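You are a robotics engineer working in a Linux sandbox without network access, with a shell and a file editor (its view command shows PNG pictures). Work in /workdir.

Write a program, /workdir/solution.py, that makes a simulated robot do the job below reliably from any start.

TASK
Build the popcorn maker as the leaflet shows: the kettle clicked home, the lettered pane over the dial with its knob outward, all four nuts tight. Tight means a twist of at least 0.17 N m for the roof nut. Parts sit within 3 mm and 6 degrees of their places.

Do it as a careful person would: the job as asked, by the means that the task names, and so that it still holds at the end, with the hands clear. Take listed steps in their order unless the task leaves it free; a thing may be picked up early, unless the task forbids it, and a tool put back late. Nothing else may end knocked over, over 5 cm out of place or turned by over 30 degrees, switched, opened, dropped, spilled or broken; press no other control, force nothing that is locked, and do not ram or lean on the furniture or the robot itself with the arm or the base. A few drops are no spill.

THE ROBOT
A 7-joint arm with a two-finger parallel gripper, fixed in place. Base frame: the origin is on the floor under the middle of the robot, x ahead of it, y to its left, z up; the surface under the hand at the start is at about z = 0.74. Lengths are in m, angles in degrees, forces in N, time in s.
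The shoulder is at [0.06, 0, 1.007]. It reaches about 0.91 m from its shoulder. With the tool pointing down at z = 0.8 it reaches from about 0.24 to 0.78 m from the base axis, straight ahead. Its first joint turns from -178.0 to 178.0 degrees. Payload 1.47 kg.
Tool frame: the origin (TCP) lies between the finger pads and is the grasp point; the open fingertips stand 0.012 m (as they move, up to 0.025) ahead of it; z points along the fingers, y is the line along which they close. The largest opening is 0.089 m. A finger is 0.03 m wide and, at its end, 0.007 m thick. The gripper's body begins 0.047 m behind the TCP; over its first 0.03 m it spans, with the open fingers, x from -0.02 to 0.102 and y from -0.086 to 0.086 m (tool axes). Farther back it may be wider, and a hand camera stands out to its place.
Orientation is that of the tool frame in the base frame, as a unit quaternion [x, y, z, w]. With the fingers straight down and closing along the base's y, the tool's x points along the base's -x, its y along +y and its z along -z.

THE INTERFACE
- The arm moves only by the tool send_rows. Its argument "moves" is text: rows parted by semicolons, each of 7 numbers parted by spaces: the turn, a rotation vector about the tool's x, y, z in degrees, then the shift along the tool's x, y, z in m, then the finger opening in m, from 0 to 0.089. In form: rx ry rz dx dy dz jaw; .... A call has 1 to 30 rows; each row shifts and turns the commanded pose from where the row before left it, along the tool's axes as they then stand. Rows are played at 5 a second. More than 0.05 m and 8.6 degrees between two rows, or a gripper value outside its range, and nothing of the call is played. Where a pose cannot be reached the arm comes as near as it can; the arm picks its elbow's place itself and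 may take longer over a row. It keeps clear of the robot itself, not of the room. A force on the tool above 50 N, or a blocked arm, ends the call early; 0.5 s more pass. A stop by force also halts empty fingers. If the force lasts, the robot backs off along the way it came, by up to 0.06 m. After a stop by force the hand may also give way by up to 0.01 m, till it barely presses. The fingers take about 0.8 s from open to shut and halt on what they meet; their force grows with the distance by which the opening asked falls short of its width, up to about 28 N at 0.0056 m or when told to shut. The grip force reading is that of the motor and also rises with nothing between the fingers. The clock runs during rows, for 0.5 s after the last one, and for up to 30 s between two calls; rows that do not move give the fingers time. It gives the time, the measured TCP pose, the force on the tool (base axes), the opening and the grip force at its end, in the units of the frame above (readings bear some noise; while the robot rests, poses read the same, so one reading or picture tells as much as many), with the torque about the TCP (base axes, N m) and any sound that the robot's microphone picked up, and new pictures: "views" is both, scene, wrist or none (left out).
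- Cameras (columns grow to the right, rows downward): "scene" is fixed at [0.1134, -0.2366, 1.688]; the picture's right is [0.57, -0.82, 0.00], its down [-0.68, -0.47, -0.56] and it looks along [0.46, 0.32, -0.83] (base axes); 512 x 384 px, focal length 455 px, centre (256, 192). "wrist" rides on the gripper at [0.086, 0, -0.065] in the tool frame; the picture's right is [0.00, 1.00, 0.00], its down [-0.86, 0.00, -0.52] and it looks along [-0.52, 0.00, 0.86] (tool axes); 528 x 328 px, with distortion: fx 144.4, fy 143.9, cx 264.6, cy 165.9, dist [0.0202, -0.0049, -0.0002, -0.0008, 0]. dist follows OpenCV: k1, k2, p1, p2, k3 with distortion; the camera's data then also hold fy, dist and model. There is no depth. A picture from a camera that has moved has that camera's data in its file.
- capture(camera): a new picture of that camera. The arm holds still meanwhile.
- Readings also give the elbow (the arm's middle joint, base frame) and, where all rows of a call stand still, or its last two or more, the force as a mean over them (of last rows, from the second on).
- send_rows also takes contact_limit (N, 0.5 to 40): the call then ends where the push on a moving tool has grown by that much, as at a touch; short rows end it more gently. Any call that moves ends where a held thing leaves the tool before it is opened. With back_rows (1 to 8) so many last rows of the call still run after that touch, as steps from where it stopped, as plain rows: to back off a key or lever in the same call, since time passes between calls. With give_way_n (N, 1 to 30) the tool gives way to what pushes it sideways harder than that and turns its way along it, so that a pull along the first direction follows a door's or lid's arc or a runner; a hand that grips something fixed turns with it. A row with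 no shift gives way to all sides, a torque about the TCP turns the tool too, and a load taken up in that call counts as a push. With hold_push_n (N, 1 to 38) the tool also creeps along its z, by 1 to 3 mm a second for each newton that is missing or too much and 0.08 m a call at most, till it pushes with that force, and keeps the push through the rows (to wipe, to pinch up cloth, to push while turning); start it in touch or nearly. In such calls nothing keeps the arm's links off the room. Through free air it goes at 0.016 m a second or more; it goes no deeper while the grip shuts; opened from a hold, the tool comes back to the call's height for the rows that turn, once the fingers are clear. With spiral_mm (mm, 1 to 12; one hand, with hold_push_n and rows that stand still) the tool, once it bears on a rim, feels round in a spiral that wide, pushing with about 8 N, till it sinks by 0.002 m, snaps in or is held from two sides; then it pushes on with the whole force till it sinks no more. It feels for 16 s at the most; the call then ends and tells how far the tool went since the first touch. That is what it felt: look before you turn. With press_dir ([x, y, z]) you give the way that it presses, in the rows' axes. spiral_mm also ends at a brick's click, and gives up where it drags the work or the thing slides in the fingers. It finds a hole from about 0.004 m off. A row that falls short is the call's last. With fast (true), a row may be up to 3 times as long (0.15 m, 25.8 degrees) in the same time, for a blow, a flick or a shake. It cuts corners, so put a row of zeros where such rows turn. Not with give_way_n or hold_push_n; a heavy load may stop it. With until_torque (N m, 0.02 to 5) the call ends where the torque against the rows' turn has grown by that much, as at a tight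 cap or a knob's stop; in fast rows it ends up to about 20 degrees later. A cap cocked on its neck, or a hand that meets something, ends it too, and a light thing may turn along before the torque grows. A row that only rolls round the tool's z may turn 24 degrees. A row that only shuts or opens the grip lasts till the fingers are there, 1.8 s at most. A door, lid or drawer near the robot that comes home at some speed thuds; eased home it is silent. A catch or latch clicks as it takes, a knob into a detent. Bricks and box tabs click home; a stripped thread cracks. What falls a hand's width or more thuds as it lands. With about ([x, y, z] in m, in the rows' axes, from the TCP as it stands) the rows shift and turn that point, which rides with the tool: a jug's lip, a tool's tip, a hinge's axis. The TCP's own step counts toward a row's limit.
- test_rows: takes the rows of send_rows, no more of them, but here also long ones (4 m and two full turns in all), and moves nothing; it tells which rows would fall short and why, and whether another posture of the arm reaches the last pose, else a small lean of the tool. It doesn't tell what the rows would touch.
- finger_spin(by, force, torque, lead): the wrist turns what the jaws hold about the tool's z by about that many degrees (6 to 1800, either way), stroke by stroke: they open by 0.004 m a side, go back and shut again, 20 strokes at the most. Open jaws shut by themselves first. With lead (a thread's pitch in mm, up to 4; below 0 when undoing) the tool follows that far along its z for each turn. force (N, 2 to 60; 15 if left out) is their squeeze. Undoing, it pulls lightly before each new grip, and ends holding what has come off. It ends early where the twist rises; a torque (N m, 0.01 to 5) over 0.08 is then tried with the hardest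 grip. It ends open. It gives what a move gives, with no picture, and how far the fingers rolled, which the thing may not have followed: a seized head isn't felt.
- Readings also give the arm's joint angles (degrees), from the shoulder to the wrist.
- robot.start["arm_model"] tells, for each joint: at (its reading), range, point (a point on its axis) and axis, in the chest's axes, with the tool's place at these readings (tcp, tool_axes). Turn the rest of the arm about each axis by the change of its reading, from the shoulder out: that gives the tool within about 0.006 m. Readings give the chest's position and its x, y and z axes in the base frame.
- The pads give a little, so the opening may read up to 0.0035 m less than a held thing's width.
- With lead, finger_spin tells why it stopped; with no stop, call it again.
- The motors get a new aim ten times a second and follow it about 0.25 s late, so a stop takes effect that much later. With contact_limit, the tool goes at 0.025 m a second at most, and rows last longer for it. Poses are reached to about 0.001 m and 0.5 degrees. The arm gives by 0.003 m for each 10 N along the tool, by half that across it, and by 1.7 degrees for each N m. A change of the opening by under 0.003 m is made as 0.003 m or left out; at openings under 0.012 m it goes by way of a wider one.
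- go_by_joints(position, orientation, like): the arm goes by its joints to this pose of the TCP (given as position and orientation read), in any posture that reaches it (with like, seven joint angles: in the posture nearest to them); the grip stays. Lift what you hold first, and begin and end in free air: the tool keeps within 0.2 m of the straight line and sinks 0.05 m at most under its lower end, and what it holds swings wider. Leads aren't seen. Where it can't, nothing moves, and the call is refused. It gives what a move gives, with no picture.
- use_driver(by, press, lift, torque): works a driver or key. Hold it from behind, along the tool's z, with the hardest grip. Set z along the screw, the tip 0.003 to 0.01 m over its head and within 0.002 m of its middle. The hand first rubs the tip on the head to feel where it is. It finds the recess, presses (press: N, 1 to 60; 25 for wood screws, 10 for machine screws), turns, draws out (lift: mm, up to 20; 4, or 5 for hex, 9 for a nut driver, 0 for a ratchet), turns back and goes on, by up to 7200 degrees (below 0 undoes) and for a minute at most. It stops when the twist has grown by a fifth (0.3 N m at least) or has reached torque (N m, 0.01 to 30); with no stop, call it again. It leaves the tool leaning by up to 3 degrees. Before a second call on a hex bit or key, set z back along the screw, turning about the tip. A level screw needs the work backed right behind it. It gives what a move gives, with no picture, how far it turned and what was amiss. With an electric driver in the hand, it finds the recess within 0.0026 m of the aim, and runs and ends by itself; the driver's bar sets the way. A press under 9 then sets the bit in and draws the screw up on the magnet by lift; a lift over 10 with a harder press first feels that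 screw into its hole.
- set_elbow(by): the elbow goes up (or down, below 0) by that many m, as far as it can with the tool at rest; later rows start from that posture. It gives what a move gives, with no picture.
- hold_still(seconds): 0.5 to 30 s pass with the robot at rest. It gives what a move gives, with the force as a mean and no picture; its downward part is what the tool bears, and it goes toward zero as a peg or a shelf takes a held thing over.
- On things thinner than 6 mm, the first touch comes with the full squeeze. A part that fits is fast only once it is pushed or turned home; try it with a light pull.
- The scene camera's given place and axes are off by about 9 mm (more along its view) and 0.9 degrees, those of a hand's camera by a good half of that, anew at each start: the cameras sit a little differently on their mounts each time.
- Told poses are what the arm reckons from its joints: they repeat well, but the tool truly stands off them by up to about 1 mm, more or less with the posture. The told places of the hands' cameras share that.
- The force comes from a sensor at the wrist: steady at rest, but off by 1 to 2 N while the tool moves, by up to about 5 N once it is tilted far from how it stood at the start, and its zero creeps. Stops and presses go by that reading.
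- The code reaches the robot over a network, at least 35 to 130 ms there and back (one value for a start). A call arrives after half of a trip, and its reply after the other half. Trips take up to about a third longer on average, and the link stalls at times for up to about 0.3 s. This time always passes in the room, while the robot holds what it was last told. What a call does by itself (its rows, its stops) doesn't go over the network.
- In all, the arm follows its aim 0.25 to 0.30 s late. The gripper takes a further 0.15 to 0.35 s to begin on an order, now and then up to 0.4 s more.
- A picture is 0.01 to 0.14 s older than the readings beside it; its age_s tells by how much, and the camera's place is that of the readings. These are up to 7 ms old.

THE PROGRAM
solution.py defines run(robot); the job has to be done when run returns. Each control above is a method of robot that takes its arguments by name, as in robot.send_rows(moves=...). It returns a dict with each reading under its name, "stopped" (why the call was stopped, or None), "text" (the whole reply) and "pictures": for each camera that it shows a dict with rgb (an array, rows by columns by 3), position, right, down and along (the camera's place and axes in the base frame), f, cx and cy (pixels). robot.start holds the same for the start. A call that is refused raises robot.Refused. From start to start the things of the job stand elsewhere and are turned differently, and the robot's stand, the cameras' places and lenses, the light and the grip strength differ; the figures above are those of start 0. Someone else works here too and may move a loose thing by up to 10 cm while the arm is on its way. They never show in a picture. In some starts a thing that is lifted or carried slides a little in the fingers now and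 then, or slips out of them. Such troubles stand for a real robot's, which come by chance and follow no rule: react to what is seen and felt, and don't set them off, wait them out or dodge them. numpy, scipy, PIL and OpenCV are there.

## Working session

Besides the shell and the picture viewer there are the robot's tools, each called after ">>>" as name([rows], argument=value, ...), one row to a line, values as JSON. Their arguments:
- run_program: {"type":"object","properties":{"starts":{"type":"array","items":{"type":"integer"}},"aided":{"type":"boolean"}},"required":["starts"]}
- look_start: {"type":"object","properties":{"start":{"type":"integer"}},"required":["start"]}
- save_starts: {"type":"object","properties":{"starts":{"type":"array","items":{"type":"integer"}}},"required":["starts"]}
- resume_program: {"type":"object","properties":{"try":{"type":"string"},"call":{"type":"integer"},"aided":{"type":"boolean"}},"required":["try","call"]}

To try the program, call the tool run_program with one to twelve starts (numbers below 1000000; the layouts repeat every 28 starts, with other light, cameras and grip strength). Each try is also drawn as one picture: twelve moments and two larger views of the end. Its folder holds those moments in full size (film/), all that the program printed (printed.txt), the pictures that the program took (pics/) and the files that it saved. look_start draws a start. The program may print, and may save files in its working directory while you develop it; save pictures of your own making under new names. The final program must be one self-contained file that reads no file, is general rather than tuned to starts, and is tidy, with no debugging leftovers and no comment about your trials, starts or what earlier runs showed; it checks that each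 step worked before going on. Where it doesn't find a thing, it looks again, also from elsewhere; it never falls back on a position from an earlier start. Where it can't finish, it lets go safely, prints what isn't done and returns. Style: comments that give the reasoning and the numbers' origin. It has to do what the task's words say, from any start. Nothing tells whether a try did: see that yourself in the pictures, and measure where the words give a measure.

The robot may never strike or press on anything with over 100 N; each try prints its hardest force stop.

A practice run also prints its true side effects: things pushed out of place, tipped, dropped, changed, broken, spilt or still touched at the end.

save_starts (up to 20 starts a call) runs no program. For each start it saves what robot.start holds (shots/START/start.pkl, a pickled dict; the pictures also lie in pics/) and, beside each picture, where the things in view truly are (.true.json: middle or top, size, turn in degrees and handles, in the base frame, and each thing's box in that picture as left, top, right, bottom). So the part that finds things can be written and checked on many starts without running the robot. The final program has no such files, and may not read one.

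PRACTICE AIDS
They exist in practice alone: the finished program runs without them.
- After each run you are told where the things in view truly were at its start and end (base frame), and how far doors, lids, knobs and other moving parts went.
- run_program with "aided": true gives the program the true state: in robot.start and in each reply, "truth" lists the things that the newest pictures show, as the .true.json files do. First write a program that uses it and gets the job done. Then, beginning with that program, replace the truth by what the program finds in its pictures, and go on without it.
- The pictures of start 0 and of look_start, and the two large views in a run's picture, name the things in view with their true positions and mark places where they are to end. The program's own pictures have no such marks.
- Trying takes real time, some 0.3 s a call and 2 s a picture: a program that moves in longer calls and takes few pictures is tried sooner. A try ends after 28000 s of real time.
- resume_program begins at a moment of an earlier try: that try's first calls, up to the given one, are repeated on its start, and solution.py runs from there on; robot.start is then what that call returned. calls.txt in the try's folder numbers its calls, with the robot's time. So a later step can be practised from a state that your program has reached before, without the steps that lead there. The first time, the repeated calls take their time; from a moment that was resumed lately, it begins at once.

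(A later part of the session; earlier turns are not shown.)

```bash
cd /workdir && cat dev/p5_find.py
```

```text
# ---------------------------------------------------------------------------- finding

CELL = 0.002  # about one pixel of a picture from the height of the survey


def smear(image, kernel):
    return cv2.filter2D(image.astype(np.float32), -1, kernel.astype(np.float32),
                        borderType=cv2.BORDER_CONSTANT)


def flat_grid(low, high, step):
    xs, ys = (np.arange(a, b + step / 2, step) for a, b in zip(low[:2], high[:2]))
    return np.stack(np.meshgrid(xs, ys, [0.0], indexing="ij"), -1)[:, :, 0]


def beside(site, points):
    """How far points lie from the maker when it stands at `site`."""
    return np.abs(site.inverse()(points)[..., :2]).max(-1) - BASE.radius


class Survey:
    """Maps of the table from above. Pictures laid on a level agree only on what is at it."""

    def __init__(self, views, low=(0.24, -0.60), high=(0.92, 0.70)):
        self.views, self.field, self.layers = views, flat_grid(low, high, CELL), {}

    def layer(self, name, z):
        z = round(z / 0.004) * 0.004 if name == "edges" else z
        if (name, z) not in self.layers:
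            total, count, points = 0, 0.05, self.field + z * Z
            for view in self.views:
                # Projecting every fourth cell is exact enough, and quicker.
                coarse = view.project(cv2.resize(points, None, fx=0.25, fy=0.25))
                pixels = cv2.resize(coarse, points.shape[1::-1])
                rgb = view.sample(pixels, how=cv2.INTER_LINEAR)
                # A steep look is sharper, and less is hidden from it.
                slant = flat_distance(points, view.camera.p) / (view.camera.p[2] - z)
                weight = (view.shows(pixels) / (1 + slant ** 2)).astype(np.float32)
                total += weight * (grain(rgb) if name == "edges" else colour(rgb, name))
                count += weight
            self.layers[name, z] = total / count
        return self.layers[name, z]

    def share(self, name, z, inner, outer):
        """The share of a colour in a ring round each place."""
        radius = flat_distance(flat_grid((-outer, -outer), (outer, outer), CELL), np.zeros(3))
        kernel = (radius >= inner) & (radius <= outer)
        return smear(self.layer(name, z), kernel / kernel.sum())

    def bar(self, name, z, half):
        """The share of a colour in a rectangle round each place, turned as fits best."""
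        grid = flat_grid((-half[0],) * 2, (half[0],) * 2, CELL)
        kernels = [(np.abs(grid @ turn(yaw * Z))[..., :2] <= half).all(-1)
                   for yaw in range(0, 180, 6)]
        return np.max([smear(self.layer(name, z), each / each.sum()) for each in kernels], 0)

    def match(self, edges):
        """How well edges that run about level match when shifted to each place."""
        score, levels = 0, np.round(edges[:, 2] / 0.004)
        for step in np.unique(levels):
            x, y, _, dx, dy, _, _ = edges[levels == step].T
            cells = np.round(np.array([x, y]) / CELL).astype(int)
            size = np.abs(cells).max()
            kernel = np.zeros((2 * size + 1,) * 2, complex)
            np.add.at(kernel, tuple(cells + size), -(dx + 1j * dy) ** 2 / len(edges))
            seen = self.layer("edges", step * 0.004)
            score += smear(seen.real, kernel.real) + smear(seen.imag, kernel.imag)
        return score

    def best(self, edges, poses):
        return np.max([self.match(placed(edges, pose)) for pose in poses], 0)

    def brass_spots(self, z):
        """For each place, how much a small brass thing stands out there on a level."""
        return (self.share("brass", z + 0.014, 0, 0.008)
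                - self.share("brass", z + 0.014, 0.026, 0.032))

    def score(self, sort):
        """For each place, a score up to 1 that a part of this sort is there."""
        def yaws(z, end, step):
            return [upright(z * Z, yaw) for yaw in range(0, end, step)]

        def round_rim(radius, height, tilt):
            # On the mat, on the table, or tipped over one of the mat's edges.
            poses = [Pose(MAT * Z), Pose(TABLE * Z)]
            poses += [Pose((TABLE + 0.006) * Z, turn(tilt * level(way))) for way in SQUARE]
            rim = ring(radius, height, 64)
            rims = [placed(rim, pose + -(pose.R @ Z * height / 2) * (1, 1, 0)) for pose in poses]
            return (np.max([self.match(edges) for edges in rims], 0)
                    * (1 - self.share("red", MAT + height, 0, 0.03)))

        if sort is BASE:
            return (self.best(base_outline(Z), yaws(MAT + DECK, 90, 5))
                    * self.share("pale", MAT + DECK, 0.03, 0.07))
        if sort is ROOF:
            return (self.best(roof_outline(Z), yaws(MAT - 0.002, 90, 5))
                    * self.share("red", MAT + 0.004, 0.058, 0.078))
        if sort is CATCHER:
            return self.best(catcher_outline(Z), yaws(MAT, 90, 9) + yaws(TABLE, 90, 9))
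        if sort is KETTLE:
            return round_rim(0.0265, 0.048, 16)
        if sort is LID:
            return round_rim(0.029, 0.010, 11)
        if sort is POST:  # brass at the top and below it, but not above
            top, below, above = (self.share("brass", MAT + z, 0, 0.008) for z in (0.12, 0.09, 0.17))
            lying = self.bar("brass", MAT + 0.008, (0.064, 0.011))
            lying *= lying == ndimage.maximum_filter(lying, 25)  # only its middle
            return np.maximum(np.minimum(top, 1.3 * below) - 0.3 * above, lying)
        if sort in SMALL:
            return self.brass_spots(TABLE)
        return self.best(rack_outline(Z), yaws(MAT, 180, 6))

    def candidates(self, sort, count, taken=(), roof=None):
        """The likeliest places for a part, away from one another and from parts `taken`."""
        score, places = self.score(sort), []
        if roof:  # a nut may have fallen onto its flat brim, which is 0.04 m wide
            inward = -beside(roof, self.field)
            score = np.where(inward > 0, self.brass_spots(roof.p[2]) * (inward < 0.04), score)
        for part in taken:
            low, high = part.sort.body.min(0)[:2], part.sort.body.max(0)[:2]
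            local = part.pose.inverse()(self.field + part.middle()[2] * Z)[..., :2]
            score[((local > low) & (local < high)).all(-1)
                  & (flat_distance(self.field, part.middle()) < 1.5 * part.sort.radius)] = -1
        for _ in range(count):
            cell = np.unravel_index(np.argmax(score), score.shape)
            places.append(self.field[cell])
            log('   cand', sort.name, self.field[cell][:2], round(float(score[cell]), 2))  #dev
            score[flat_distance(self.field, self.field[cell]) < np.clip(sort.radius, 0.022, 0.04)] = -1
        return places


class Floor:
    """What things rest on: the table, the mat on it, and in the end the maker's roof."""

    HALF = np.array([0.140, 0.430])  # half the mat's size
    roof = None                      # the pose of the roof's upper face, once it is on

    def __init__(self, survey):
        mat = cv2.morphologyEx((survey.layer("mat", MAT) > 0.6).astype(np.uint8), cv2.MORPH_OPEN,
                               np.ones((7, 7)))
        _, labels, stats, _ = cv2.connectedComponentsWithStats(cv2.dilate(mat, np.ones((15, 15))))
        cells = survey.field[(labels == 1 + np.argmax(stats[1:, cv2.CC_STAT_AREA])) & (mat > 0)]
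        # The mat lies square to the table, and the table about square to the robot.
        middle = np.percentile(cells, (0.3, 99.7), axis=0).mean(0) + MAT * Z
        edges = rectangle(*self.HALF, 0, 30, 30)
        self.pose, _ = fit_pose(survey.views, lambda eye: edges, Pose(middle),
                                (0.01, 0.02, 0, 0, 0, 1), reaches=(8, 6, 4, 3, 2))

    def beyond(self, points):
        """How far points lie outside the mat; below 0 on it."""
        return (np.abs(self.pose.inverse()(points)[..., :2]) - self.HALF).max(-1)

    def leeway(self, points):
        """The shift that keeps points in from the table's ends, where a wall may stand."""
        ys = self.pose.inverse()(points)[:, 1]
        limit = self.HALF[1] + 0.18  # the table is 0.2 m longer than the mat at each end
        return (min(0, limit - ys.max()) + max(0, -limit - ys.min())) * Y

    def outward(self, point):
        """The heading in which the mat's nearest edge faces."""
        local = self.pose.inverse()(point)[:2]
        axis = np.argmax(np.abs(local) - self.HALF)
        return heading_of(self.pose.R[:, axis] * local[axis])

    def height(self, points, margin=0.0):
        return np.where(self.beyond(points) < margin, MAT, TABLE)

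    def rest(self, sort, place, axes):
        """A part turned to these axes, its middle over `place`, lowered until it touches."""
        pose = Pose(place - axes @ sort.middle, axes)
        points = pose(sort.body)
        under = self.roof.p[2] if self.roof and beside(self.roof, place) < 0 else self.height(points)
        return pose + (under - points[:, 2]).max() * Z

    def astride(self, sort, place):
        """Whether a part there may tip: its middle is not well over the mat, yet its foot is."""
        return -0.004 < self.beyond(place) < sort.radius + 0.004


def stances(sort, place, floor):
    """The ways in which a part may be turned where it rests."""
    period, step = sort.symmetry
    standing = [turn(yaw * Z) for yaw in range(0, period, step)]
    ways = list(standing)
    for tilt in sort.tumbles:
        yaws = range(0, 180, 4) if sort is POST else ROUND if tilt < 180 else [0]
        ways += [turn(yaw * Z) @ turn(tilt * X) for yaw in yaws]
    if floor.astride(sort, place) and sort.radius < 0.04:
        hinge = level(floor.outward(place) + 90)
        ways += [turn(tilt * hinge) @ axes for tilt in (8, 13, 18) for axes in standing]
    return ways


def resemblance(views, sort, pose):
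    """From 0 to 1. Glints hide the shape of small or lying brass, so its colour counts too."""
    edges = likeness(views, sort.outline, pose)[0]
    if sort is NUT and pose.tilt > 150:  # only the collar tells it from an upright one
        edges = min(edges, 0.15 + likeness(views, lambda eye: ring(0.009, 0, 24), pose)[0])
    if sort in SMALL or sort is POST and pose.tilt > 60:
        return (edges + overlap(views, sort.pieces, pose, "brass")) / 2
    return edges


def by_score(result):
    """Sorts tuples that begin with a score, best first."""
    return -result[0]


def recognise(views, sorts, place, floor, span=0.008):
    """The part, within `span` of a place, that best matches the pictures, and how well."""
    shifts = flat_grid((-span, -span), (span, span), 0.002).reshape(-1, 3)
    guesses, results = {}, []
    for sort in sorts:
        for axes in stances(sort, place, floor):
            scores = likeness(views, sort.outline, floor.rest(sort, place, axes), shifts)
            pose = floor.rest(sort, place + shifts[scores.argmax()], axes)
            guesses.setdefault((sort, round(pose.tilt)), []).append(
                (resemblance(views, sort, pose), sort, pose))
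    # Refine the best few, but no more than two of a kind, so that each stance gets its chance.
    guesses = [guess for kind in guesses.values() for guess in sorted(kind, key=by_score)[:2]]
    for _, sort, pose in sorted(guesses, key=by_score)[:6]:
        steady = abs(wrap(pose.tilt, 90)) < 1
        sigma = (0.002, 0.002, 0, 0, 0, 5) if steady else (0.002, 0.002, 0.002, 4, 4, 5)
        pose, _ = fit_pose(views, sort.outline, pose, sigma, about=Pose(pose(sort.middle)))
        # A free tilt always fits a little better, so it has to earn its place.
        results.append((resemblance(views, sort, pose) - (0 if steady else 0.02), Part(sort, pose)))
    log('   rec', [(p.sort.name[:3], round(float(s), 2), round(p.pose.tilt), round(p.pose.yaw)) for s, p in results])  #dev
    return min(results, key=by_score)


def colour_at(views, points, name):
    """The share of a colour at some points, over the pictures that show them."""
    total, count = 0, 1e-6
    for view in views:
        pixels = view.project(points)
        total += (colour(view.sample(pixels), name) * view.shows(pixels)).sum()
        count += view.shows(pixels).sum()
    return total / count


def facing(views, pose, point, least):
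    """The pictures taken from in front of a face whose normal is the x axis of `pose`."""
    return [view for view in views if unit(view.camera.p - pose(point)) @ pose.R[:, 0] > least]


def toward_dial(views, base):
    """The base's pose with its x axis toward the dial, which has a pale label on the red."""
    label = line((0.082, -0.05, -0.028), (0.082, 0.03, -0.028), 12)[:, :3]
    plain = []
    for quarter in QUARTERS:
        face = base @ quarter
        plain.append(max([colour_at([view], face(label), "red")
                          for view in facing(views, face, label[6], 0.2)
                          if view.shows(view.project(face(label))).mean() > 0.8], default=0.6))
    log('  dial', np.round(plain, 2))  #dev
    # A face that no picture shows counts as the dial's if the other three are plain.
    order = np.argsort(plain)
    if plain[order[1]] - plain[order[0]] < 0.2:
        raise Failed("the dial was not found")
    return base @ QUARTERS[order[0]]


def pane_in(views, rack):
    """The pane that stands in a rack, or None."""
    results = []
    for sort in PANES:
        # The slot lets a pane lean by some degrees, and slide a little.
        shifts = np.outer(np.arange(-0.004, 0.005, 0.002), rack.R[:, 0])
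        poses = [rack @ Pose(R=turn(lean * X)) for lean in np.arange(-6, 7)]
        scores = np.array([likeness(views, sort.outline, pose, shifts) for pose in poses])
        lean, shift = np.unravel_index(scores.argmax(), scores.shape)
        pose = poses[lean] + shifts[shift]
        pose, _ = fit_pose(views, sort.outline, pose, (0.002, 0.0005, 0, 1, 0, 1), about=pose)
        front = [view for side in QUARTERS[1::2]
                 for view in facing(views, pose @ side, 0.109 * Z, 0.25)]
        band = pose(line((-0.04, 0, 0.110), (0.04, 0, 0.110), 12)[:, :3])
        red = colour_at(front, band, "red")
        # A side pane has a red band. The lettered one has a red knob, along its y axis.
        knob = [colour_at(views, (pose @ side)([KNOB]), "red") for side in QUARTERS[::2]]
        marked = red if sort is PANE else (1 - red) * min(1, 2 * max(knob))
        results.append((likeness(views, sort.outline, pose)[0] * marked,
                        Part(sort, pose @ QUARTERS[2 * np.argmax(knob)])))
    score, pane = min(results, key=by_score)
    log('   pane', pane.pose, [round(float(r[0]), 2) for r in results], np.round(knob, 2))  #dev
    return pane if score > 0.3 else None


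def patches(part, name):
    """The corners of a known part's flat patches of red or of cream."""
    sort, boxes = part.sort, []
    if sort in PANES and (name == BANDS[sort][0] or sort is HATCH):  # its letters are red
        boxes = [corners([(-0.053, -0.003, low - 0.002), (0.053, 0.003, high + 0.002)])
                 for low, high in BANDS[sort][1]]
    elif sort is BASE and name == "red":
        boxes = [quarter(corners([(0.07, -0.084, -DECK), (0.085, 0.084, 0)])) for quarter in QUARTERS]
    elif sort is BASE:
        boxes = [corners([(-0.084, -0.084, -0.004), (0.084, 0.084, 0)])]
    elif sort is ROOF:
        boxes = [corners([(-0.085, -0.085, 0), (0.085, 0.085, 0.012)])]
    return [part.pose(box) for box in boxes]


def band_poses(views, sort, low, high, hidden):
    """Poses of a pane, best first, at which its bands cover their colour between two corners.

    Random poses are hung on spots that have the colour in all pictures, and the best of them
    are shaken, ever more gently. Also gives the function that rates such poses.
    """
    name, bands = BANDS[sort]
    rng, maps = np.random.default_rng(0), []
    for view in views:
        free = view.free.copy()
        for patch in hidden:
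            view.hide(patch, free)
        maps.append(np.dstack([colour(view.rgb, name) * free, free]).astype(np.float32))

    def tint(points):
        seen = sum(view.sample(view.project(points), image, cv2.INTER_LINEAR)
                   for view, image in zip(views, maps))
        return seen[..., 0] / (seen[..., 1] + 0.7)  # what few pictures show counts for less

    middle = np.mean(bands[0]) * Z
    inside, margin = ([(x, 0, z) for x in np.linspace(inset - 0.0516, 0.0516 - inset, 6)
                       for a, b in bands for z in (a + inset, b - inset)]
                      for inset in (0.003, -0.005))

    def rate(places, axes):
        seen = tint(places[:, None] + (inside + margin - middle) @ axes.transpose(0, 2, 1))
        return seen[:, :len(inside)].mean(1) - 0.7 * seen[:, len(inside):].mean(1)

    spots = rng.uniform(low, high, (700, 700, 3))
    spots = spots.reshape(-1, 3)[np.argsort(-tint(spots).ravel())[:800]]
    axes = Rotation.from_quat(rng.normal(size=(20000, 4))).as_matrix()
    places = rng.choice(spots, 20000) + axes[:, :, 0] * rng.uniform(-0.04, 0.04, (20000, 1))
    best = np.argsort(-rate(places, axes))[:60]
    for size in np.geomspace(1, 0.04, 14):
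        # A band fixes all but the roll about its own length, so that is shaken most.
        shakes = rng.normal(size=(60, 60, 6)) * size * (0.012, 0.006, 0.006, 50, 8, 8)
        shakes[:, 0] = 0
        places = np.vstack(places[best, None] + shakes[..., :3] @ axes[best].transpose(0, 2, 1))
        turns = Rotation.from_rotvec(np.vstack(shakes[..., 3:]), degrees=True).as_matrix()
        axes = np.repeat(axes[best], 60, 0) @ turns
        scores = rate(places, axes)
        best = scores.reshape(60, 60).argmax(1) + 60 * np.arange(60)
    # One band alone does not tell to which side of it the pane lies.
    poses = [Pose(places[each], axes[each] @ turn(flip * X)) @ Pose(-middle)
             for each in best[np.argsort(-scores[best])] for flip in (0, 180)]
    return poses, lambda pose: max(0, rate(pose(middle)[None], pose.R[None])[0])


def stray_pane(views, sort, low, high, hidden):
    """The best match, and its score, for a pane that lies anyhow between two corners."""
    poses, cover = band_poses(views, sort, low, high, hidden)
    outline, results, tried = functools.partial(sheet_outline, BANDS[sort][1]), [], []
    for pose in poses:
        middle = pose(sort.middle)
        if (len(tried) == 10 or pose(sort.body)[:, 2].min() < TABLE - 0.015
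                or any(np.linalg.norm(middle - other) < 0.012 for other in tried)):
            continue
        tried.append(middle)
        for reaches in ((5, 4, 3, 2), (2, 1.5, 1.2)):
            shifts = np.outer(np.arange(-0.012, 0.0121, 0.001), pose.R[:, 0])
            pose = pose + shifts[likeness(views, outline, pose, shifts).argmax()]
            pose, _ = fit_pose(views, outline, pose, (0.003, 0.003, 0.003, 5, 5, 5), reaches,
                               about=Pose(middle))
        knob = [colour_at(views, (pose @ side)([KNOB]), "red") for side in QUARTERS[::2]]
        score = np.sqrt(cover(pose) * max(0, likeness(views, outline, pose)[0]))
        if sort is HATCH:
            score *= min(1, 0.6 + max(knob))
        elif pose.tilt > 90:  # its two ends are alike
            pose = pose @ SPINS[2]
        results.append((score, Part(sort, pose @ QUARTERS[2 * np.argmax(knob)])))
    log('   stray', sort.name, [round(float(r[0]), 2) for r in sorted(results, key=by_score)])  #dev
    return min(results, key=by_score, default=(0, None))


def leaflet_points(survey, floor):
    """Points on the leaflet, which stands behind the mat, 0.26 m high and leaning back."""
    xs, ys = survey.field[:, 0, 0], survey.field[0, :, 1]
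    behind = xs > floor.pose.p[0] + floor.HALF[0] + 0.008
    paper = survey.layer("pale", TABLE)[behind] > 0.5
    feet = np.where(paper[:40].mean(0) > 0.35, xs[behind][paper.argmax(0)], np.nan)
    if np.isnan(feet).all():
        return np.zeros((0, 3))
    foot = np.nanmedian(feet)
    ys = ys[ndimage.uniform_filter1d((np.abs(feet - foot) < 0.015) * 1.0, 21) > 0.5]
    if len(ys) == 0:
        return np.zeros((0, 3))
    log('  leaflet', foot, ys.min(), ys.max())  #dev
    return np.array([(foot + 0.5 * z, y, TABLE + z) for z in spread(0, 0.26, 0.01)
                     for y in spread(ys.min() - 0.01, ys.max() + 0.01, 0.01)])
```

```bash
cd /workdir && cat dev/p6_hand.py
```

```text
# ---------------------------------------------------------------------------- handling

def clearance(tool, gap, points):
    """The distance from the hand to the nearest of some points."""
    local = tool.inverse()(points)
    local = local[(np.abs(local - (0.02, 0, -0.12)) < (0.11, 0.12, 0.18)).all(1)]
    if len(local) == 0:
        return 0.03
    boxes = hand_boxes(gap)
    outside = np.maximum(boxes[:, None, 0] - local, local - boxes[:, None, 1]).clip(0)
    return np.sqrt((outside ** 2).sum(2).min())


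@functools.lru_cache
def hand_points(gap):
    return np.vstack([corners(box) for box in hand_boxes(gap)])


def outskirts(tool):
    """Points as far out to the sides as the open hand and the wrist's joints reach."""
    return np.vstack([tool(hand_points(OPEN)), tool(-0.247 * Z) + np.outer((-0.09, 0.09), Y)])


def within_reach(tool):
    """The pose, drawn in toward the robot or pushed out from it as far as the arm needs."""
    outward = level(heading_of(tool.p - SHOULDER))
    while wrist_state(tool)[0] < 0.012 and np.hypot(*tool.p[:2]) > 0.4:
        tool = tool + -0.004 * outward
    return tool


def viewpoint(camera, heading, lean):
    axes = hand_axes(heading, lean)
    return within_reach(Pose(camera - axes @ CAMERA.p, axes))


def rise(tool):
    """The way out from a grip: as near to straight up as the fingers' faces allow."""
    return unit(Z - tool.R[2, 1] * tool.R[:, 1])


class Hand:
    """Moves among the parts, picks them up, carries them and sets them down."""

    def __init__(self, robot):
        self.arm = Arm(robot)
        self.mount = np.zeros(6)  # the camera's shift and turn from where it is said to be
        self.floor = None
        self.pegs = self.leaflet = np.zeros((0, 3))  # points on them
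        self.parts = []
        self.lost = True          # whether a survey is due
        self.misses = []          # tool poses at which a grip went wrong
        self.held = None          # the part in the fingers,
        self.hold = None          # its pose in the tool frame,
        self.grip = None          # the way it was taken,
        self.sighted = None       # and where the camera sees it, which is off by a little

    def snap(self):
        _DEV['call'] += 1; _DEV['pic'] += 1  #dev
        reply = self.arm.robot.capture(camera="wrist")
        view = View(reply["pictures"]["wrist"], self.arm.tool.p, self.arm.gap, self.mount)
        #<dev
        view.number = _DEV['pic']; view.truth = reply.get('truth')
        with open('pics.txt', 'a') as f: f.write(_json.dumps({'n': _DEV['pic'], 'tcp': self.arm.tool.p.tolist(), 'gap': self.arm.gap, 'mount': self.mount.tolist(), 'held': self.held and self.held.sort.name, 'hold': self.held and [self.hold.p.tolist(), self.hold.R.tolist()], 'truth': view.truth, 'tag': _DEV.get('tag')}) + '\n')
        #>dev
        return view

    def obstacles(self, but=None):
        parts = [part for part in self.parts if part not in (but, self.held)]
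        return np.vstack([self.pegs, self.leaflet] + [part.points() for part in parts]
                         + [part.pose(part.sort.fringe) for part in parts if part.built])

    def above_all(self, tool):
        """The pose raised until the hand and its load clear everything that stands."""
        bottom = tool(hand_points(self.arm.jaw))[:, 2].min()
        if self.held:
            sort = self.held.sort
            bottom = min(bottom, (tool @ self.hold)(sort.body)[:, 2].min() - sort.slide + 0.01)
        roofed = any(part.sort is ROOF and part.built for part in self.parts)
        skyline = MAT + DECK + ROD_TOP + (0.030 if roofed else 0)
        return tool + max(0, skyline + 0.015 - bottom) * Z

    def kept_in(self, tool):
        return tool + self.floor.leeway(outskirts(tool)) if self.floor else tool

    def climb(self, tool):
        heights = spread(tool.p[2], self.above_all(tool).p[2], 0.04)
        return [within_reach(tool.at_height(z)) for z in heights[1:]]

    def travel(self, target, rest=0):
        """Goes up, across and down to a pose."""
        up, down = [self.arm.aim] + self.climb(self.arm.aim), self.climb(target)[::-1] + [target]
        # A turn of the hand can swing its load lower than it hangs at either end.
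        across = [within_reach(self.kept_in(self.above_all(tool)))
                  for tool in between(up[-1], down[0], 0.045)]
        self.arm.go(*up[1:], *across[:-1], *down, rest=rest)

    def withdraw(self):
        """Rises over everything."""
        self.arm.go(self.arm.aim, *self.climb(self.arm.aim))
        # The elbow drifts aside over many moves, and would take the wrist to its stops.
        if abs(self.arm.reply["joint angles"][2]) > 45:
            log('  elbow', self.arm.reply['joint angles'])  #dev
            self.start_afresh()

    def start_afresh(self):
        """Unwinds the arm. Going by joints may sink the tool by 0.05 m, so it rises first."""
        safe = self.above_all(self.arm.aim + -0.05 * Z) + 0.05 * Z
        if safe.p[2] > self.arm.aim.p[2] + 0.001:
            self.arm.play(between(self.arm.aim, self.above_all(self.arm.aim), 0.04))
            self.arm.play(between(self.arm.aim, within_reach(safe), 0.04))
        self.arm.untwist(Pose((0.46, 0.2, max(1.04, safe.p[2])), hand_axes(0, 10)))

    def look(self, camera, heading=0.0, lean=0.0):
        """A picture with the camera at a place, or as much higher as it takes to be clear."""
        tool, obstacles = self.kept_in(viewpoint(camera, heading, lean)), self.obstacles()
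        while clearance(tool, OPEN, obstacles) < 0.015 and tool.p[2] < 1.1:
            tool = within_reach(tool + 0.01 * Z)
        self.travel(tool, rest=1)
        return self.snap()

    def look_at(self, points, camera):
        """A picture from a place, with the hand turned so that it shows the points well."""
        def cost(choice):
            tool = self.kept_in(viewpoint(camera, *choice))
            lens = tool @ CAMERA
            x, y, z = lens.inverse()(points).T
            # The part of the picture that is sharp and lies above the fingers.
            inside = (np.abs(x) < 1.3 * z) & (-0.9 * z < y) & (y < 0.12 * z)
            return (10 * (not reachable(tool)) - 5 * inside.mean() + choice[1] / 60
                    + 30 * flat_distance(lens.p, camera) + np.abs(x / z).mean() / 2
                    + abs(wrap(choice[0] - self.arm.aim.yaw)) / 360)

        azimuth = heading_of(camera - SHOULDER)
        choices = itertools.product(azimuth + np.arange(-120, 121, 30), (0, 15, 30))
        return self.look(camera, *min(choices, key=cost))

    def drawback(self, tool, gap, points, stroke):
        """A cost for working at a tool pose and up to `stroke` above it; infinite if we cannot."""
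        top = tool + stroke * Z
        if tool.tilt < 120 or not (reachable(tool) and reachable(top)):
            return np.inf
        if self.floor.leeway(outskirts(tool)).any():
            return np.inf
        hand = tool(hand_points(gap))
        room = clearance(tool, gap, points)
        if room < 0.001 or (hand[:, 2] - self.floor.height(hand, 0.002)).min() < 0.0004:
            return np.inf
        spare, bend, roll = wrist_state(top)
        return ((max(0, 0.012 - room) / 0.005) ** 2 + (max(0, 0.04 - spare) / 0.02) ** 2
                + (roll / 110) ** 4 + max(0, 30 - bend) / 15 + (180 - tool.tilt) / 24)

    def path_cost(self, tools, gap, points):
        """The worst drawback along some poses, given a clear way down to them and up again."""
        worst = 0
        for tool in tools:
            worst = max(worst, self.drawback(tool, gap, points, 0.03))
            if worst == np.inf:
                return worst
        shafts = [tool + z * Z for tool in (tools[0], tools[-1]) for z in (0.03, 0.06, 0.1)]
        return worst if all(clearance(tool, gap, points) > 0.003 for tool in shafts) else np.inf

    def mishandled(self, tool):
        """How often a grip at about this pose has gone wrong."""
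        return sum(np.linalg.norm(miss.p - tool.p) < 0.015
                   and np.linalg.norm(rotvec(miss.R @ tool.R.T)) < 40 for miss in self.misses)

    def plan(self, part, goals, grips, stroke):
        """The best grip and goal: reachable and clear both where the part is and where it goes."""
        others, known = self.obstacles(but=part), {}
        best, choice = np.inf, None
        for grip in grips:
            tool = part.pose @ grip.tool
            first = self.drawback(tool, min(OPEN, grip.width + 0.016), others, 0.05)
            # Pads that close on a slope would push the part away along the table.
            first += (tool.R[2, 1] / 0.15) ** 2 if abs(tool.R[2, 1]) < 0.35 else np.inf
            first += 4 * self.mishandled(tool)
            for goal in goals if first < best else []:
                there = goal @ grip.tool
                key = np.round(np.append(there.p * 1000, there.R * 100)).astype(int).tobytes()
                if key not in known:
                    known[key] = self.drawback(there, grip.width + 0.004, others, stroke + 0.02)
                if first + known[key] < best:
                    best, choice = first + known[key], (grip, goal)
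        log('plan', part.sort.name, part.pose, round(best, 2), choice and (part.pose @ choice[0].tool, choice[1] @ choice[0].tool))  #dev
        return choice

    def close_on(self, part, grip):
        """From just above a grip, goes down and shuts the fingers."""
        arm, tool = self.arm, part.pose @ grip.tool
        arm.go(tool + 0.04 * rise(tool))
        if not arm.push(tool, step=0.005, contact_limit=4):
            raise Failed(f"the fingers met something on their way to the {part.sort.name}")
        arm.settle(tool, 0.0005, tries=3)
        arm.grip(0)
        # The pads give, so the opening reads a little under the width.
        least = max(0.001, grip.width - 0.004 if grip.exact else grip.width / 2)
        if not least < arm.gap < grip.width + 0.002:
            raise Failed(f"the fingers missed the {part.sort.name}")
        hold = arm.tool.inverse() @ part.pose
        # The fingers have drawn the part to the middle between them, and square to their faces.
        closing = hold.R @ grip.tool.R[:, 1]
        if grip.exact and (part.sort.yaws is ROUND or part.sort is ROOF):
            closing = unit(Y - hold.R[1, 2] * hold.R[:, 2])
        axes = turn(np.degrees(np.cross(closing, Y))) @ hold.R
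        self.hold = Pose(hold(grip.spot) * (1, 0, 1) - axes @ grip.spot, axes)
        self.held, self.grip, arm.loaded = part, grip, True
        _DEV['tag'] = 'gripped ' + part.sort.name  #dev
        self.sighted = None
        if grip.exact and part.sort not in PANES:  # the camera sees a pane only edge on
            self.sighted, _ = self.fit_held(self.snap(), self.hold)

    def approach(self, part, grip):
        """Goes to just above a grip, and looks whether the part is still there."""
        self.arm.jaw = min(OPEN, grip.width + 0.016)
        tool = part.pose @ grip.tool
        self.travel(tool + 0.045 * rise(tool), rest=1)
        if part.sort not in PANES:  # from there a pane shows only its edge
            _DEV['tag'] = 'pregrasp ' + part.sort.name  #dev
            view = self.snap()
            pose, _ = fit_pose([view], part.sort.outline, part.pose, (0.001, 0.001, 0, 0, 0, 1))
            seen = resemblance([view], part.sort, pose)
            log('  pregrasp', part.sort.name, round(seen, 2), np.round((pose.p - part.pose.p) * 1e3, 1)); dbg('pre', view, placed(part.sort.outline(pose.inverse()(view.camera.p)), pose))  #dev
            if seen < 0.25:
                self.lost = True
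                raise Failed(f"the {part.sort.name} is no longer where it was")
            part.pose = pose

    def pick(self, part, grip):
        self.misses.append(part.pose @ grip.tool)
        self.approach(part, grip)
        self.close_on(part, grip)
        self.misses.pop()
        # What had to be snatched may lie under an overhang, so it is drawn back along the fingers.
        self.arm.go(self.arm.aim + 0.03 * (Z if grip.exact else -self.arm.aim.R[:, 2]), step=0.007)

    def fit_held(self, view, hold):
        """The held part's pose in the tool frame; it can only slide or swing between the pads."""
        sort, pads = self.held.sort, view.tool @ Pose(self.grip.pads)
        pose, _ = fit_pose([view], sort.outline, view.tool @ hold,
                           (0.001, 0.0003, 0.002, 0.3, 2, 0.5), about=pads)
        return view.tool.inverse() @ pose, resemblance([view], sort, pose)

    def watch_held(self):
        """Takes a picture, and follows the held part if it has slid in the fingers."""
        view, sort = self.snap(), self.held.sort
        #<dev
        tr = ''
        if view.truth:
            c = (view.tool @ self.hold)(sort.middle); t = min(view.truth, key=lambda t: np.linalg.norm(c - t['centre']))
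            tr = f"TRUE {np.round((t['centre'] - c) * 1e3, 1)} tilt {t['tilt']} vs {(view.tool @ self.hold).tilt:.0f}"
        if sort in PANES: log('  held', sort.name, tr)
        #>dev
        if self.sighted is None:
            return view
        pads = Pose(self.grip.pads)
        drops = np.outer(np.arange(-0.004, 0.021, 0.001), -Z)
        guesses = []
        for swing in range(-20, 21, 2):
            pose = view.tool @ moved(self.sighted, np.array([0, 0, 0, 0, swing, 0]), pads)
            scores = likeness([view], sort.outline, pose, drops)
            guesses.append((scores.max(), view.tool.inverse() @ (pose + drops[scores.argmax()])))
        seen, score = self.fit_held(view, max(guesses, key=lambda guess: guess[0])[1])
        still = resemblance([view], sort, view.tool @ self.sighted)
        change = seen @ self.sighted.inverse()
        slid = score > still + 0.12
        #<dev
        log('  held', sort.name, 'like', round(still, 2), round(score, 2), 'SLID' if slid else '', 'd', np.round(view.tool.R @ ((change @ self.hold)(sort.middle) - self.hold(sort.middle)) * 1e3, 1), round(rotvec(change.R)[1], 1), tr)
        dbg('held', view, placed(sort.outline((view.tool @ seen).inverse()(view.camera.p)), view.tool @ seen))
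        #>dev
        if slid:
            self.hold, self.sighted = change @ self.hold, seen
        for piece in sort.pieces:
            view.hide((view.tool @ self.hold)(piece))
        return view

    def above(self, goal):
        """How far the held part still stands above its goal."""
        return (self.arm.tool @ self.hold).p[2] - goal.p[2]

    def feel(self, force, spiral=None):
        """Presses straight down, if need be feeling round for a hole."""
        options = {"spiral_mm": spiral} if spiral else {}
        self.arm.play([self.arm.aim] * 3, hold_push_n=force,
                      press_dir=(-self.arm.aim.R[2]).tolist(), **options)
        if not self.arm.stopped:
            # The robot's aim now lies deeper than the tool, by what the arm gives.
            self.arm.aim = self.arm.aim + -force / 1500 * Z

    def release(self):
        arm = self.arm
        self.held.pose = arm.tool @ self.hold
        self.held, arm.loaded = None, False
        arm.grip(self.grip.width + 0.006)
        arm.go(arm.aim + 0.03 * rise(arm.aim), step=0.01)

    def set_down(self, goal):
        """Carries the held part to a goal, and lowers it there until it touches."""
        self.travel(goal @ self.hold.inverse() + 0.025 * Z, rest=1)
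        self.watch_held()
        self.arm.go(goal @ self.hold.inverse() + 0.015 * Z)
        self.arm.push(self.arm.aim + -0.025 * Z, step=0.003, contact_limit=3)

    def touch(self, point, aside):
        """Shuts the fingers and feels how far something stands above a point; None if nothing.

        The hand stands `aside`, in its own axes.
        """
        arm = self.arm
        axes = hand_axes(arm.aim.yaw)
        tool = Pose(point + axes @ aside + tip_length(0) * Z, axes)
        arm.go(arm.aim + max(0, tool.p[2] + 0.02 - arm.aim.p[2]) * Z)
        arm.grip(0)
        arm.go(tool.at_height(arm.aim.p[2]), rest=1)
        if arm.push(tool + -0.005 * Z, step=0.003, contact_limit=2):
            return None
        log('  touch', round((arm.tool.p[2] - tool.p[2]) * 1e3, 1))  #dev
        return arm.tool.p[2] - tool.p[2]
```

```bash
cd /workdir && cat dev/p7_look.py
```

```text
# ---------------------------------------------------------------------------- looking

KIT = {ROOF: 1, CATCHER: 1, POST: 4, RACK: 4, KETTLE: 1, LID: 1, NUT: 4, STIRRER: 1, PANE: 3,
       HATCH: 1}


def nearest_views(views, place, count=4):
    point = place + MAT * Z
    shown = [view for view in views if view.shows(view.project([point]))[0]]
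    return sorted(shown or views, key=lambda view: flat_distance(view.camera.p, point))[:count]


class Bench(Hand):
    """Knows where everything is, and looks again when it is not."""

    def __init__(self, robot):
        super().__init__(robot)
        self.base = None
        self.surveys = 0
        self.drawn = 0.0  # how far the base has been slid

    def overview(self):
        """Eight pictures that cover the table; each time from somewhat different places."""
        self.arm.jaw, offset = OPEN, 0.06 * ((self.surveys + 1) % 3 - 1)
        self.surveys += 1
        _DEV['tag'] = 'survey'  #dev
        across = np.array([0.44, 0.20, -0.04, -0.28]) + offset
        return ([self.look(np.array([0.50, y, 1.09]), 0, 8) for y in across]
                + [self.look(np.array([0.69, y, 1.09]), 0, 25) for y in across[::-1]])

    def calibrate(self, views):
        """Fits the base and the camera's mount together to pictures with the hand turned."""
        base, mount = self.base.pose, self.mount
        _DEV['tag'] = 'calibrate'  #dev
        azimuth = heading_of(base.p - SHOULDER)
        close = [self.look(base.p + out * level(azimuth + way) + 0.24 * Z, azimuth + way, lean)
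                 for way, lean, out in ((100, 0, 0.11), (50, 28, 0), (0, 0, 0.08), (-50, 28, 0),
                                        (-100, 0, 0.11))]
        # First only the deck's rim, which cannot be mistaken; then its sockets too.
        for edges, reaches in ((base_outline(Z)[:64], (12, 10, 8, 6, 4)),
                               (base_outline(Z), (2, 1.5, 1.2))):
            def model(x, fresh):
                seen = placed(edges, moved(base, x[:6], Pose(base.p)))
                return [(view.mount_at(mount + x[6:]), seen) for view in close]

            x, quality = fit_edges(model, (0.01, 0.01, 0.004, 0, 0, 3, 0.01, 0.01, 0.01, 1, 1, 1),
                                   reaches)
            base, mount = moved(base, x[:6], Pose(base.p)), mount + x[6:]
        log('cal', base, mount, quality)  #dev
        if quality < 0.6:
            raise Failed("the pictures of the base do not agree")
        self.base.pose, self.mount = base, mount
        for view in views + close:
            view.mount_at(mount).mask_hand()
        return close

    def move_base(self, pose):
        change = pose @ self.base.pose.inverse()
        for part in self.parts:
            if part.built:
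                part.pose = change @ part.pose

    def find_base(self, views):
        survey = Survey(views)
        floor = self.floor or Floor(survey)
        place = survey.candidates(BASE, 1)[0]
        score, base = recognise(nearest_views(views, place), [BASE], place, floor)
        if score < 0.15:  # before its calibration the camera may be off by some pixels
            raise Failed("the base was not found")
        return base.pose

    def front_view(self, base):
        """A picture of the base's near face, which the others show only at a glancing angle."""
        toward_robot = level(heading_of(SHOULDER - base.p))
        face = base.p + 0.08 * toward_robot - 0.025 * Z
        return self.look_at(face[None], face + 0.12 * toward_robot + 0.22 * Z)

    def regain_base(self, views):
        """Looks closely for the base where it stood, and failing that all over the table."""
        stood = self.base.pose
        with contextlib.suppress(Failed):
            return self.measure_base(self.close_looks(self.base))
        try:
            pose = self.find_base(views)
            self.move_base(toward_dial(views + [self.front_view(pose)], pose))
            self.measure_base(self.close_looks(self.base))
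        except Failed:
            self.move_base(stood)
            raise

    def survey(self):
        """Looks over the table and finds all that is not built in yet."""
        self.start_afresh()
        views = self.overview()
        if self.floor is None:
            self.base = Part(BASE, self.find_base(views))
            self.base.built, self.parts = True, [self.base]
            views += self.calibrate(views)
            views.append(self.front_view(self.base.pose))
            self.base.pose = toward_dial(views, self.base.pose)
            self.floor = Floor(Survey(views))
            self.pegs = self.floor.pose(PEGS)
            self.leaflet = leaflet_points(self.maps(views), self.floor)
        elif self.base_likeness(nearest_views(views, self.base.pose.p * (1, 1, 0))) < 0.4:
            self.regain_base(views)
        self.find_parts(views)
        self.arm.correct_heights(MAT + DECK - self.base.pose.p[2])
        self.move_base(self.base.pose.at_height(MAT + DECK))
        self.lost = False

    def maps(self, views):
        """Maps that end 0.1 m beside the mat: farther out are other people's things."""
        reach = np.array([0.0, self.floor.HALF[1] + 0.1])
        middle = self.floor.pose.p[:2]
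        return Survey(views, middle - reach - (0.38, 0), middle + reach + (0.28, 0))

    def wanted(self, *sorts):
        """How many parts of these sorts are not built in yet."""
        return (sum(KIT[sort] for sort in sorts)
                - sum(part.built and part.sort in sorts for part in self.parts))

    def find_parts(self, views):
        self.parts = [part for part in self.parts if part.built or part.astray()]
        survey = self.maps(views)
        roof = self.floor.roof = None if self.wanted(ROOF) else self.base.pose + 0.1255 * Z
        under_roof = [part for part in self.parts if roof and part.sort is not NUT]
        for sort in (ROOF, CATCHER, POST, RACK, KETTLE, LID, NUT):
            sorts = [sort]
            if sort is NUT:
                # Other brass would confuse the search for the small parts.
                sorts = [small for small in SMALL if self.wanted(small)]
                for view, part in itertools.product(views, self.parts):
                    if part.sort is POST:
                        view.hide(part.pose(corners([(-0.012, -0.012, 0), (0.012, 0.012, 0.126)])))
                survey = self.maps(views)
            count, spare = self.wanted(*sorts), 6 if sort is POST else 3
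            taken = [part for part in self.parts if not (part in under_roof or part.astray())]
            places = survey.candidates(sort, count + spare, taken, roof) if count else []
            found = [recognise(nearest_views(views, place), sorts, place, self.floor)
                     for place in places]
            for score, part in sorted(found, key=by_score):
                apart = [flat_distance(part.middle(), other.middle()) > 0.015 for other in taken]
                if count and score > 0.3 and all(apart):
                    log('found', part.sort.name, part.pose, round(score, 2))  #dev
                    part.certainty = score
                    self.parts.append(part)
                    taken.append(part)
                    count -= 1
        for rack in self.free_racks(0.004, 0.012) if self.wanted(*PANES) else []:
            pane = pane_in(nearest_views(views, rack.pose.p * (1, 1, 0), 6), rack.pose)
            # A clear pane is easily missed from afar, so only a close look may empty a rack.
            pane = pane or Part(PANE, rack.pose)
            pane.rack = rack
            self.parts.append(pane)

    def free_racks(self, aside, height, but=None):
        """The racks with no pane so near to the slot's sides, up to a height."""
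        panes = [part for part in self.parts if part.sort in PANES and part is not but]
        return [rack for rack in self.parts if rack.sort is RACK
                and not any((np.abs(rack.pose.inverse()(pane.points())) < (0.065, aside, height))
                            .all(1).any() for pane in panes)]

    def close_looks(self, part):
        """Pictures of a part from three sides."""
        self.arm.jaw = OPEN
        self.withdraw()
        points = part.points()
        scale = 0.8 if part.sort in SMALL else 1.0
        over = part.middle() * (1, 1, 0) + (points[:, 2].max() + 0.135 * scale) * Z
        azimuth = heading_of(over - SHOULDER)
        offsets = [0.07 * scale * level(azimuth + way) for way in (60, -60, 180)]
        if part.astray():
            offsets = [0.11 * level(azimuth + way) for way in (36, 108, 180, -108, -36)]
        elif part.sort in PANES:  # only its band shows well, and only from in front or behind
            points = points[points[:, 2] > points[:, 2].max() - 0.03]
            back = azimuth + wrap(part.pose.yaw + 90 - azimuth, 180)
            offsets = [0.08 * level(back + way) for way in (0, -160, 160)]
        _DEV['tag'] = 'close ' + part.sort.name  #dev
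        return [self.look_at(points, over + offset) for offset in offsets]

    def spot(self, pane, views, reach):
        """Finds a fallen pane in pictures, within reach of where it is thought to be."""
        hidden = [patch for part in self.parts if part is not pane
                  for patch in patches(part, BANDS[pane.sort][0])]
        low, high = ([*(pane.middle()[:2] + way * np.array(reach)), z]
                     for way, z in ((-1, TABLE), (1, MAT + DECK + ROD_TOP + 0.01)))
        score, seen = stray_pane(views, pane.sort, low, high,
                                 hidden + [self.leaflet] * bool(len(self.leaflet)))
        log('spot', pane.sort.name, seen and (seen.middle(), seen.pose), round(score, 2))  #dev
        for v in views[-5:] if seen else []: dbg('stray', v, placed(sheet_outline(BANDS[pane.sort][1], seen.pose.inverse()(v.camera.p)), seen.pose))  #dev
        if score > 0.25:
            pane.pose = seen.pose
        return score

    def trace(self, pane):
        """Closes in on a fallen pane. False if it is nowhere about."""
        if not pane.certainty:
            # It may have struck the others; and their bands must not be taken for its own.
            for other in [part for part in self.parts if part.rack and not part.built]:
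                if not self.inspect(other):
                    self.parts.remove(other)
        views = []
        for _ in range(3):
            thought = pane.middle()
            views = views[-5:] + self.close_looks(pane)
            score = self.spot(pane, views, (0.2, 0.2))
            if np.linalg.norm(pane.middle() - thought) < 0.04:
                break
        pane.certainty = float(score > 0.35)
        return score > 0.35

    def inspect(self, part):
        """Measures a loose part from near by. False if it is not where it was seen."""
        if part.astray():
            return self.trace(part)
        views = self.close_looks(part)
        if part.sort in PANES:
            part.rack.pose = recognise(views, [RACK], part.rack.pose.p, self.floor)[1].pose
            seen = pane_in(views, part.rack.pose)
        else:
            sorts = list(filter(self.wanted, SMALL)) if part.sort in SMALL else [part.sort]
            score, seen = recognise(views, sorts, part.middle(), self.floor)
            log('inspect', seen.sort.name, seen.pose, round(score, 2), np.round((seen.middle() - part.middle()) * 1e3, 1))  #dev
            seen = seen if score > 0.4 else None
        if seen:
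            part.sort, part.pose, part.certainty = seen.sort, seen.pose, 1.0
        for v in views: dbg(part.sort.name, v, placed(part.sort.outline(part.pose.inverse()(v.camera.p)), part.pose))  #dev
        return seen is not None

    def seek(self, sort, passed=()):
        """A loose part of a sort, other than those `passed` over, freshly measured."""
        kin = next((family for family in (SMALL, PANES) if sort in family), [sort])
        for attempt in range(2):
            if attempt:
                self.survey()
            loose = [part for part in self.parts
                     if part.sort in kin and not part.built and part not in passed]
            # First a fallen pane, which may be in the way; then the farthest part, while it has
            # the most seats to choose from; then look-alikes.
            loose.sort(key=lambda part: -np.hypot(*part.pose.p[:2]) - part.astray()
                       if part.sort is sort else part.certainty)
            for part in loose:
                if part not in self.parts:
                    continue
                if not self.inspect(part):
                    self.parts.remove(part)
                    if PANE not in kin:
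                        break  # it has been moved, and may now be in the way
                elif part.sort is sort:
                    return part
        if sort in PANES:  # it is in no rack, so it may lie anywhere
            views, pane = self.overview(), Part(sort, self.floor.pose)
            self.spot(pane, views, self.floor.HALF + (0.16, 0.1))
            self.parts.append(pane)
            if self.trace(pane):
                return pane
            self.parts.remove(pane)
        raise Failed(f"no {sort.name} was found")

    def base_edges(self):
        """The base's outline; once the roof is on, that hides the deck and takes its place."""
        if not self.wanted(ROOF):
            return lambda eye: placed(roof_outline(eye), Pose(POST_TOP * Z))
        return base_outline

    def base_likeness(self, views):
        return likeness(views, self.base_edges(), self.base.pose)[0]

    def measure_base(self, views, sigma=0.003):
        pose, quality = fit_pose(views, self.base_edges(), self.base.pose,
                                 (sigma, sigma, 0, 0, 0, 600 * sigma))
        log('  base', pose, 'q', round(quality, 2), np.round((pose.p - self.base.pose.p) * 1e3, 1), round(wrap(pose.yaw - self.base.pose.yaw), 2))  #dev
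        if quality < 0.25:
            self.lost = True
            raise Failed("the base is no longer where it was")
        self.move_base(pose)
```

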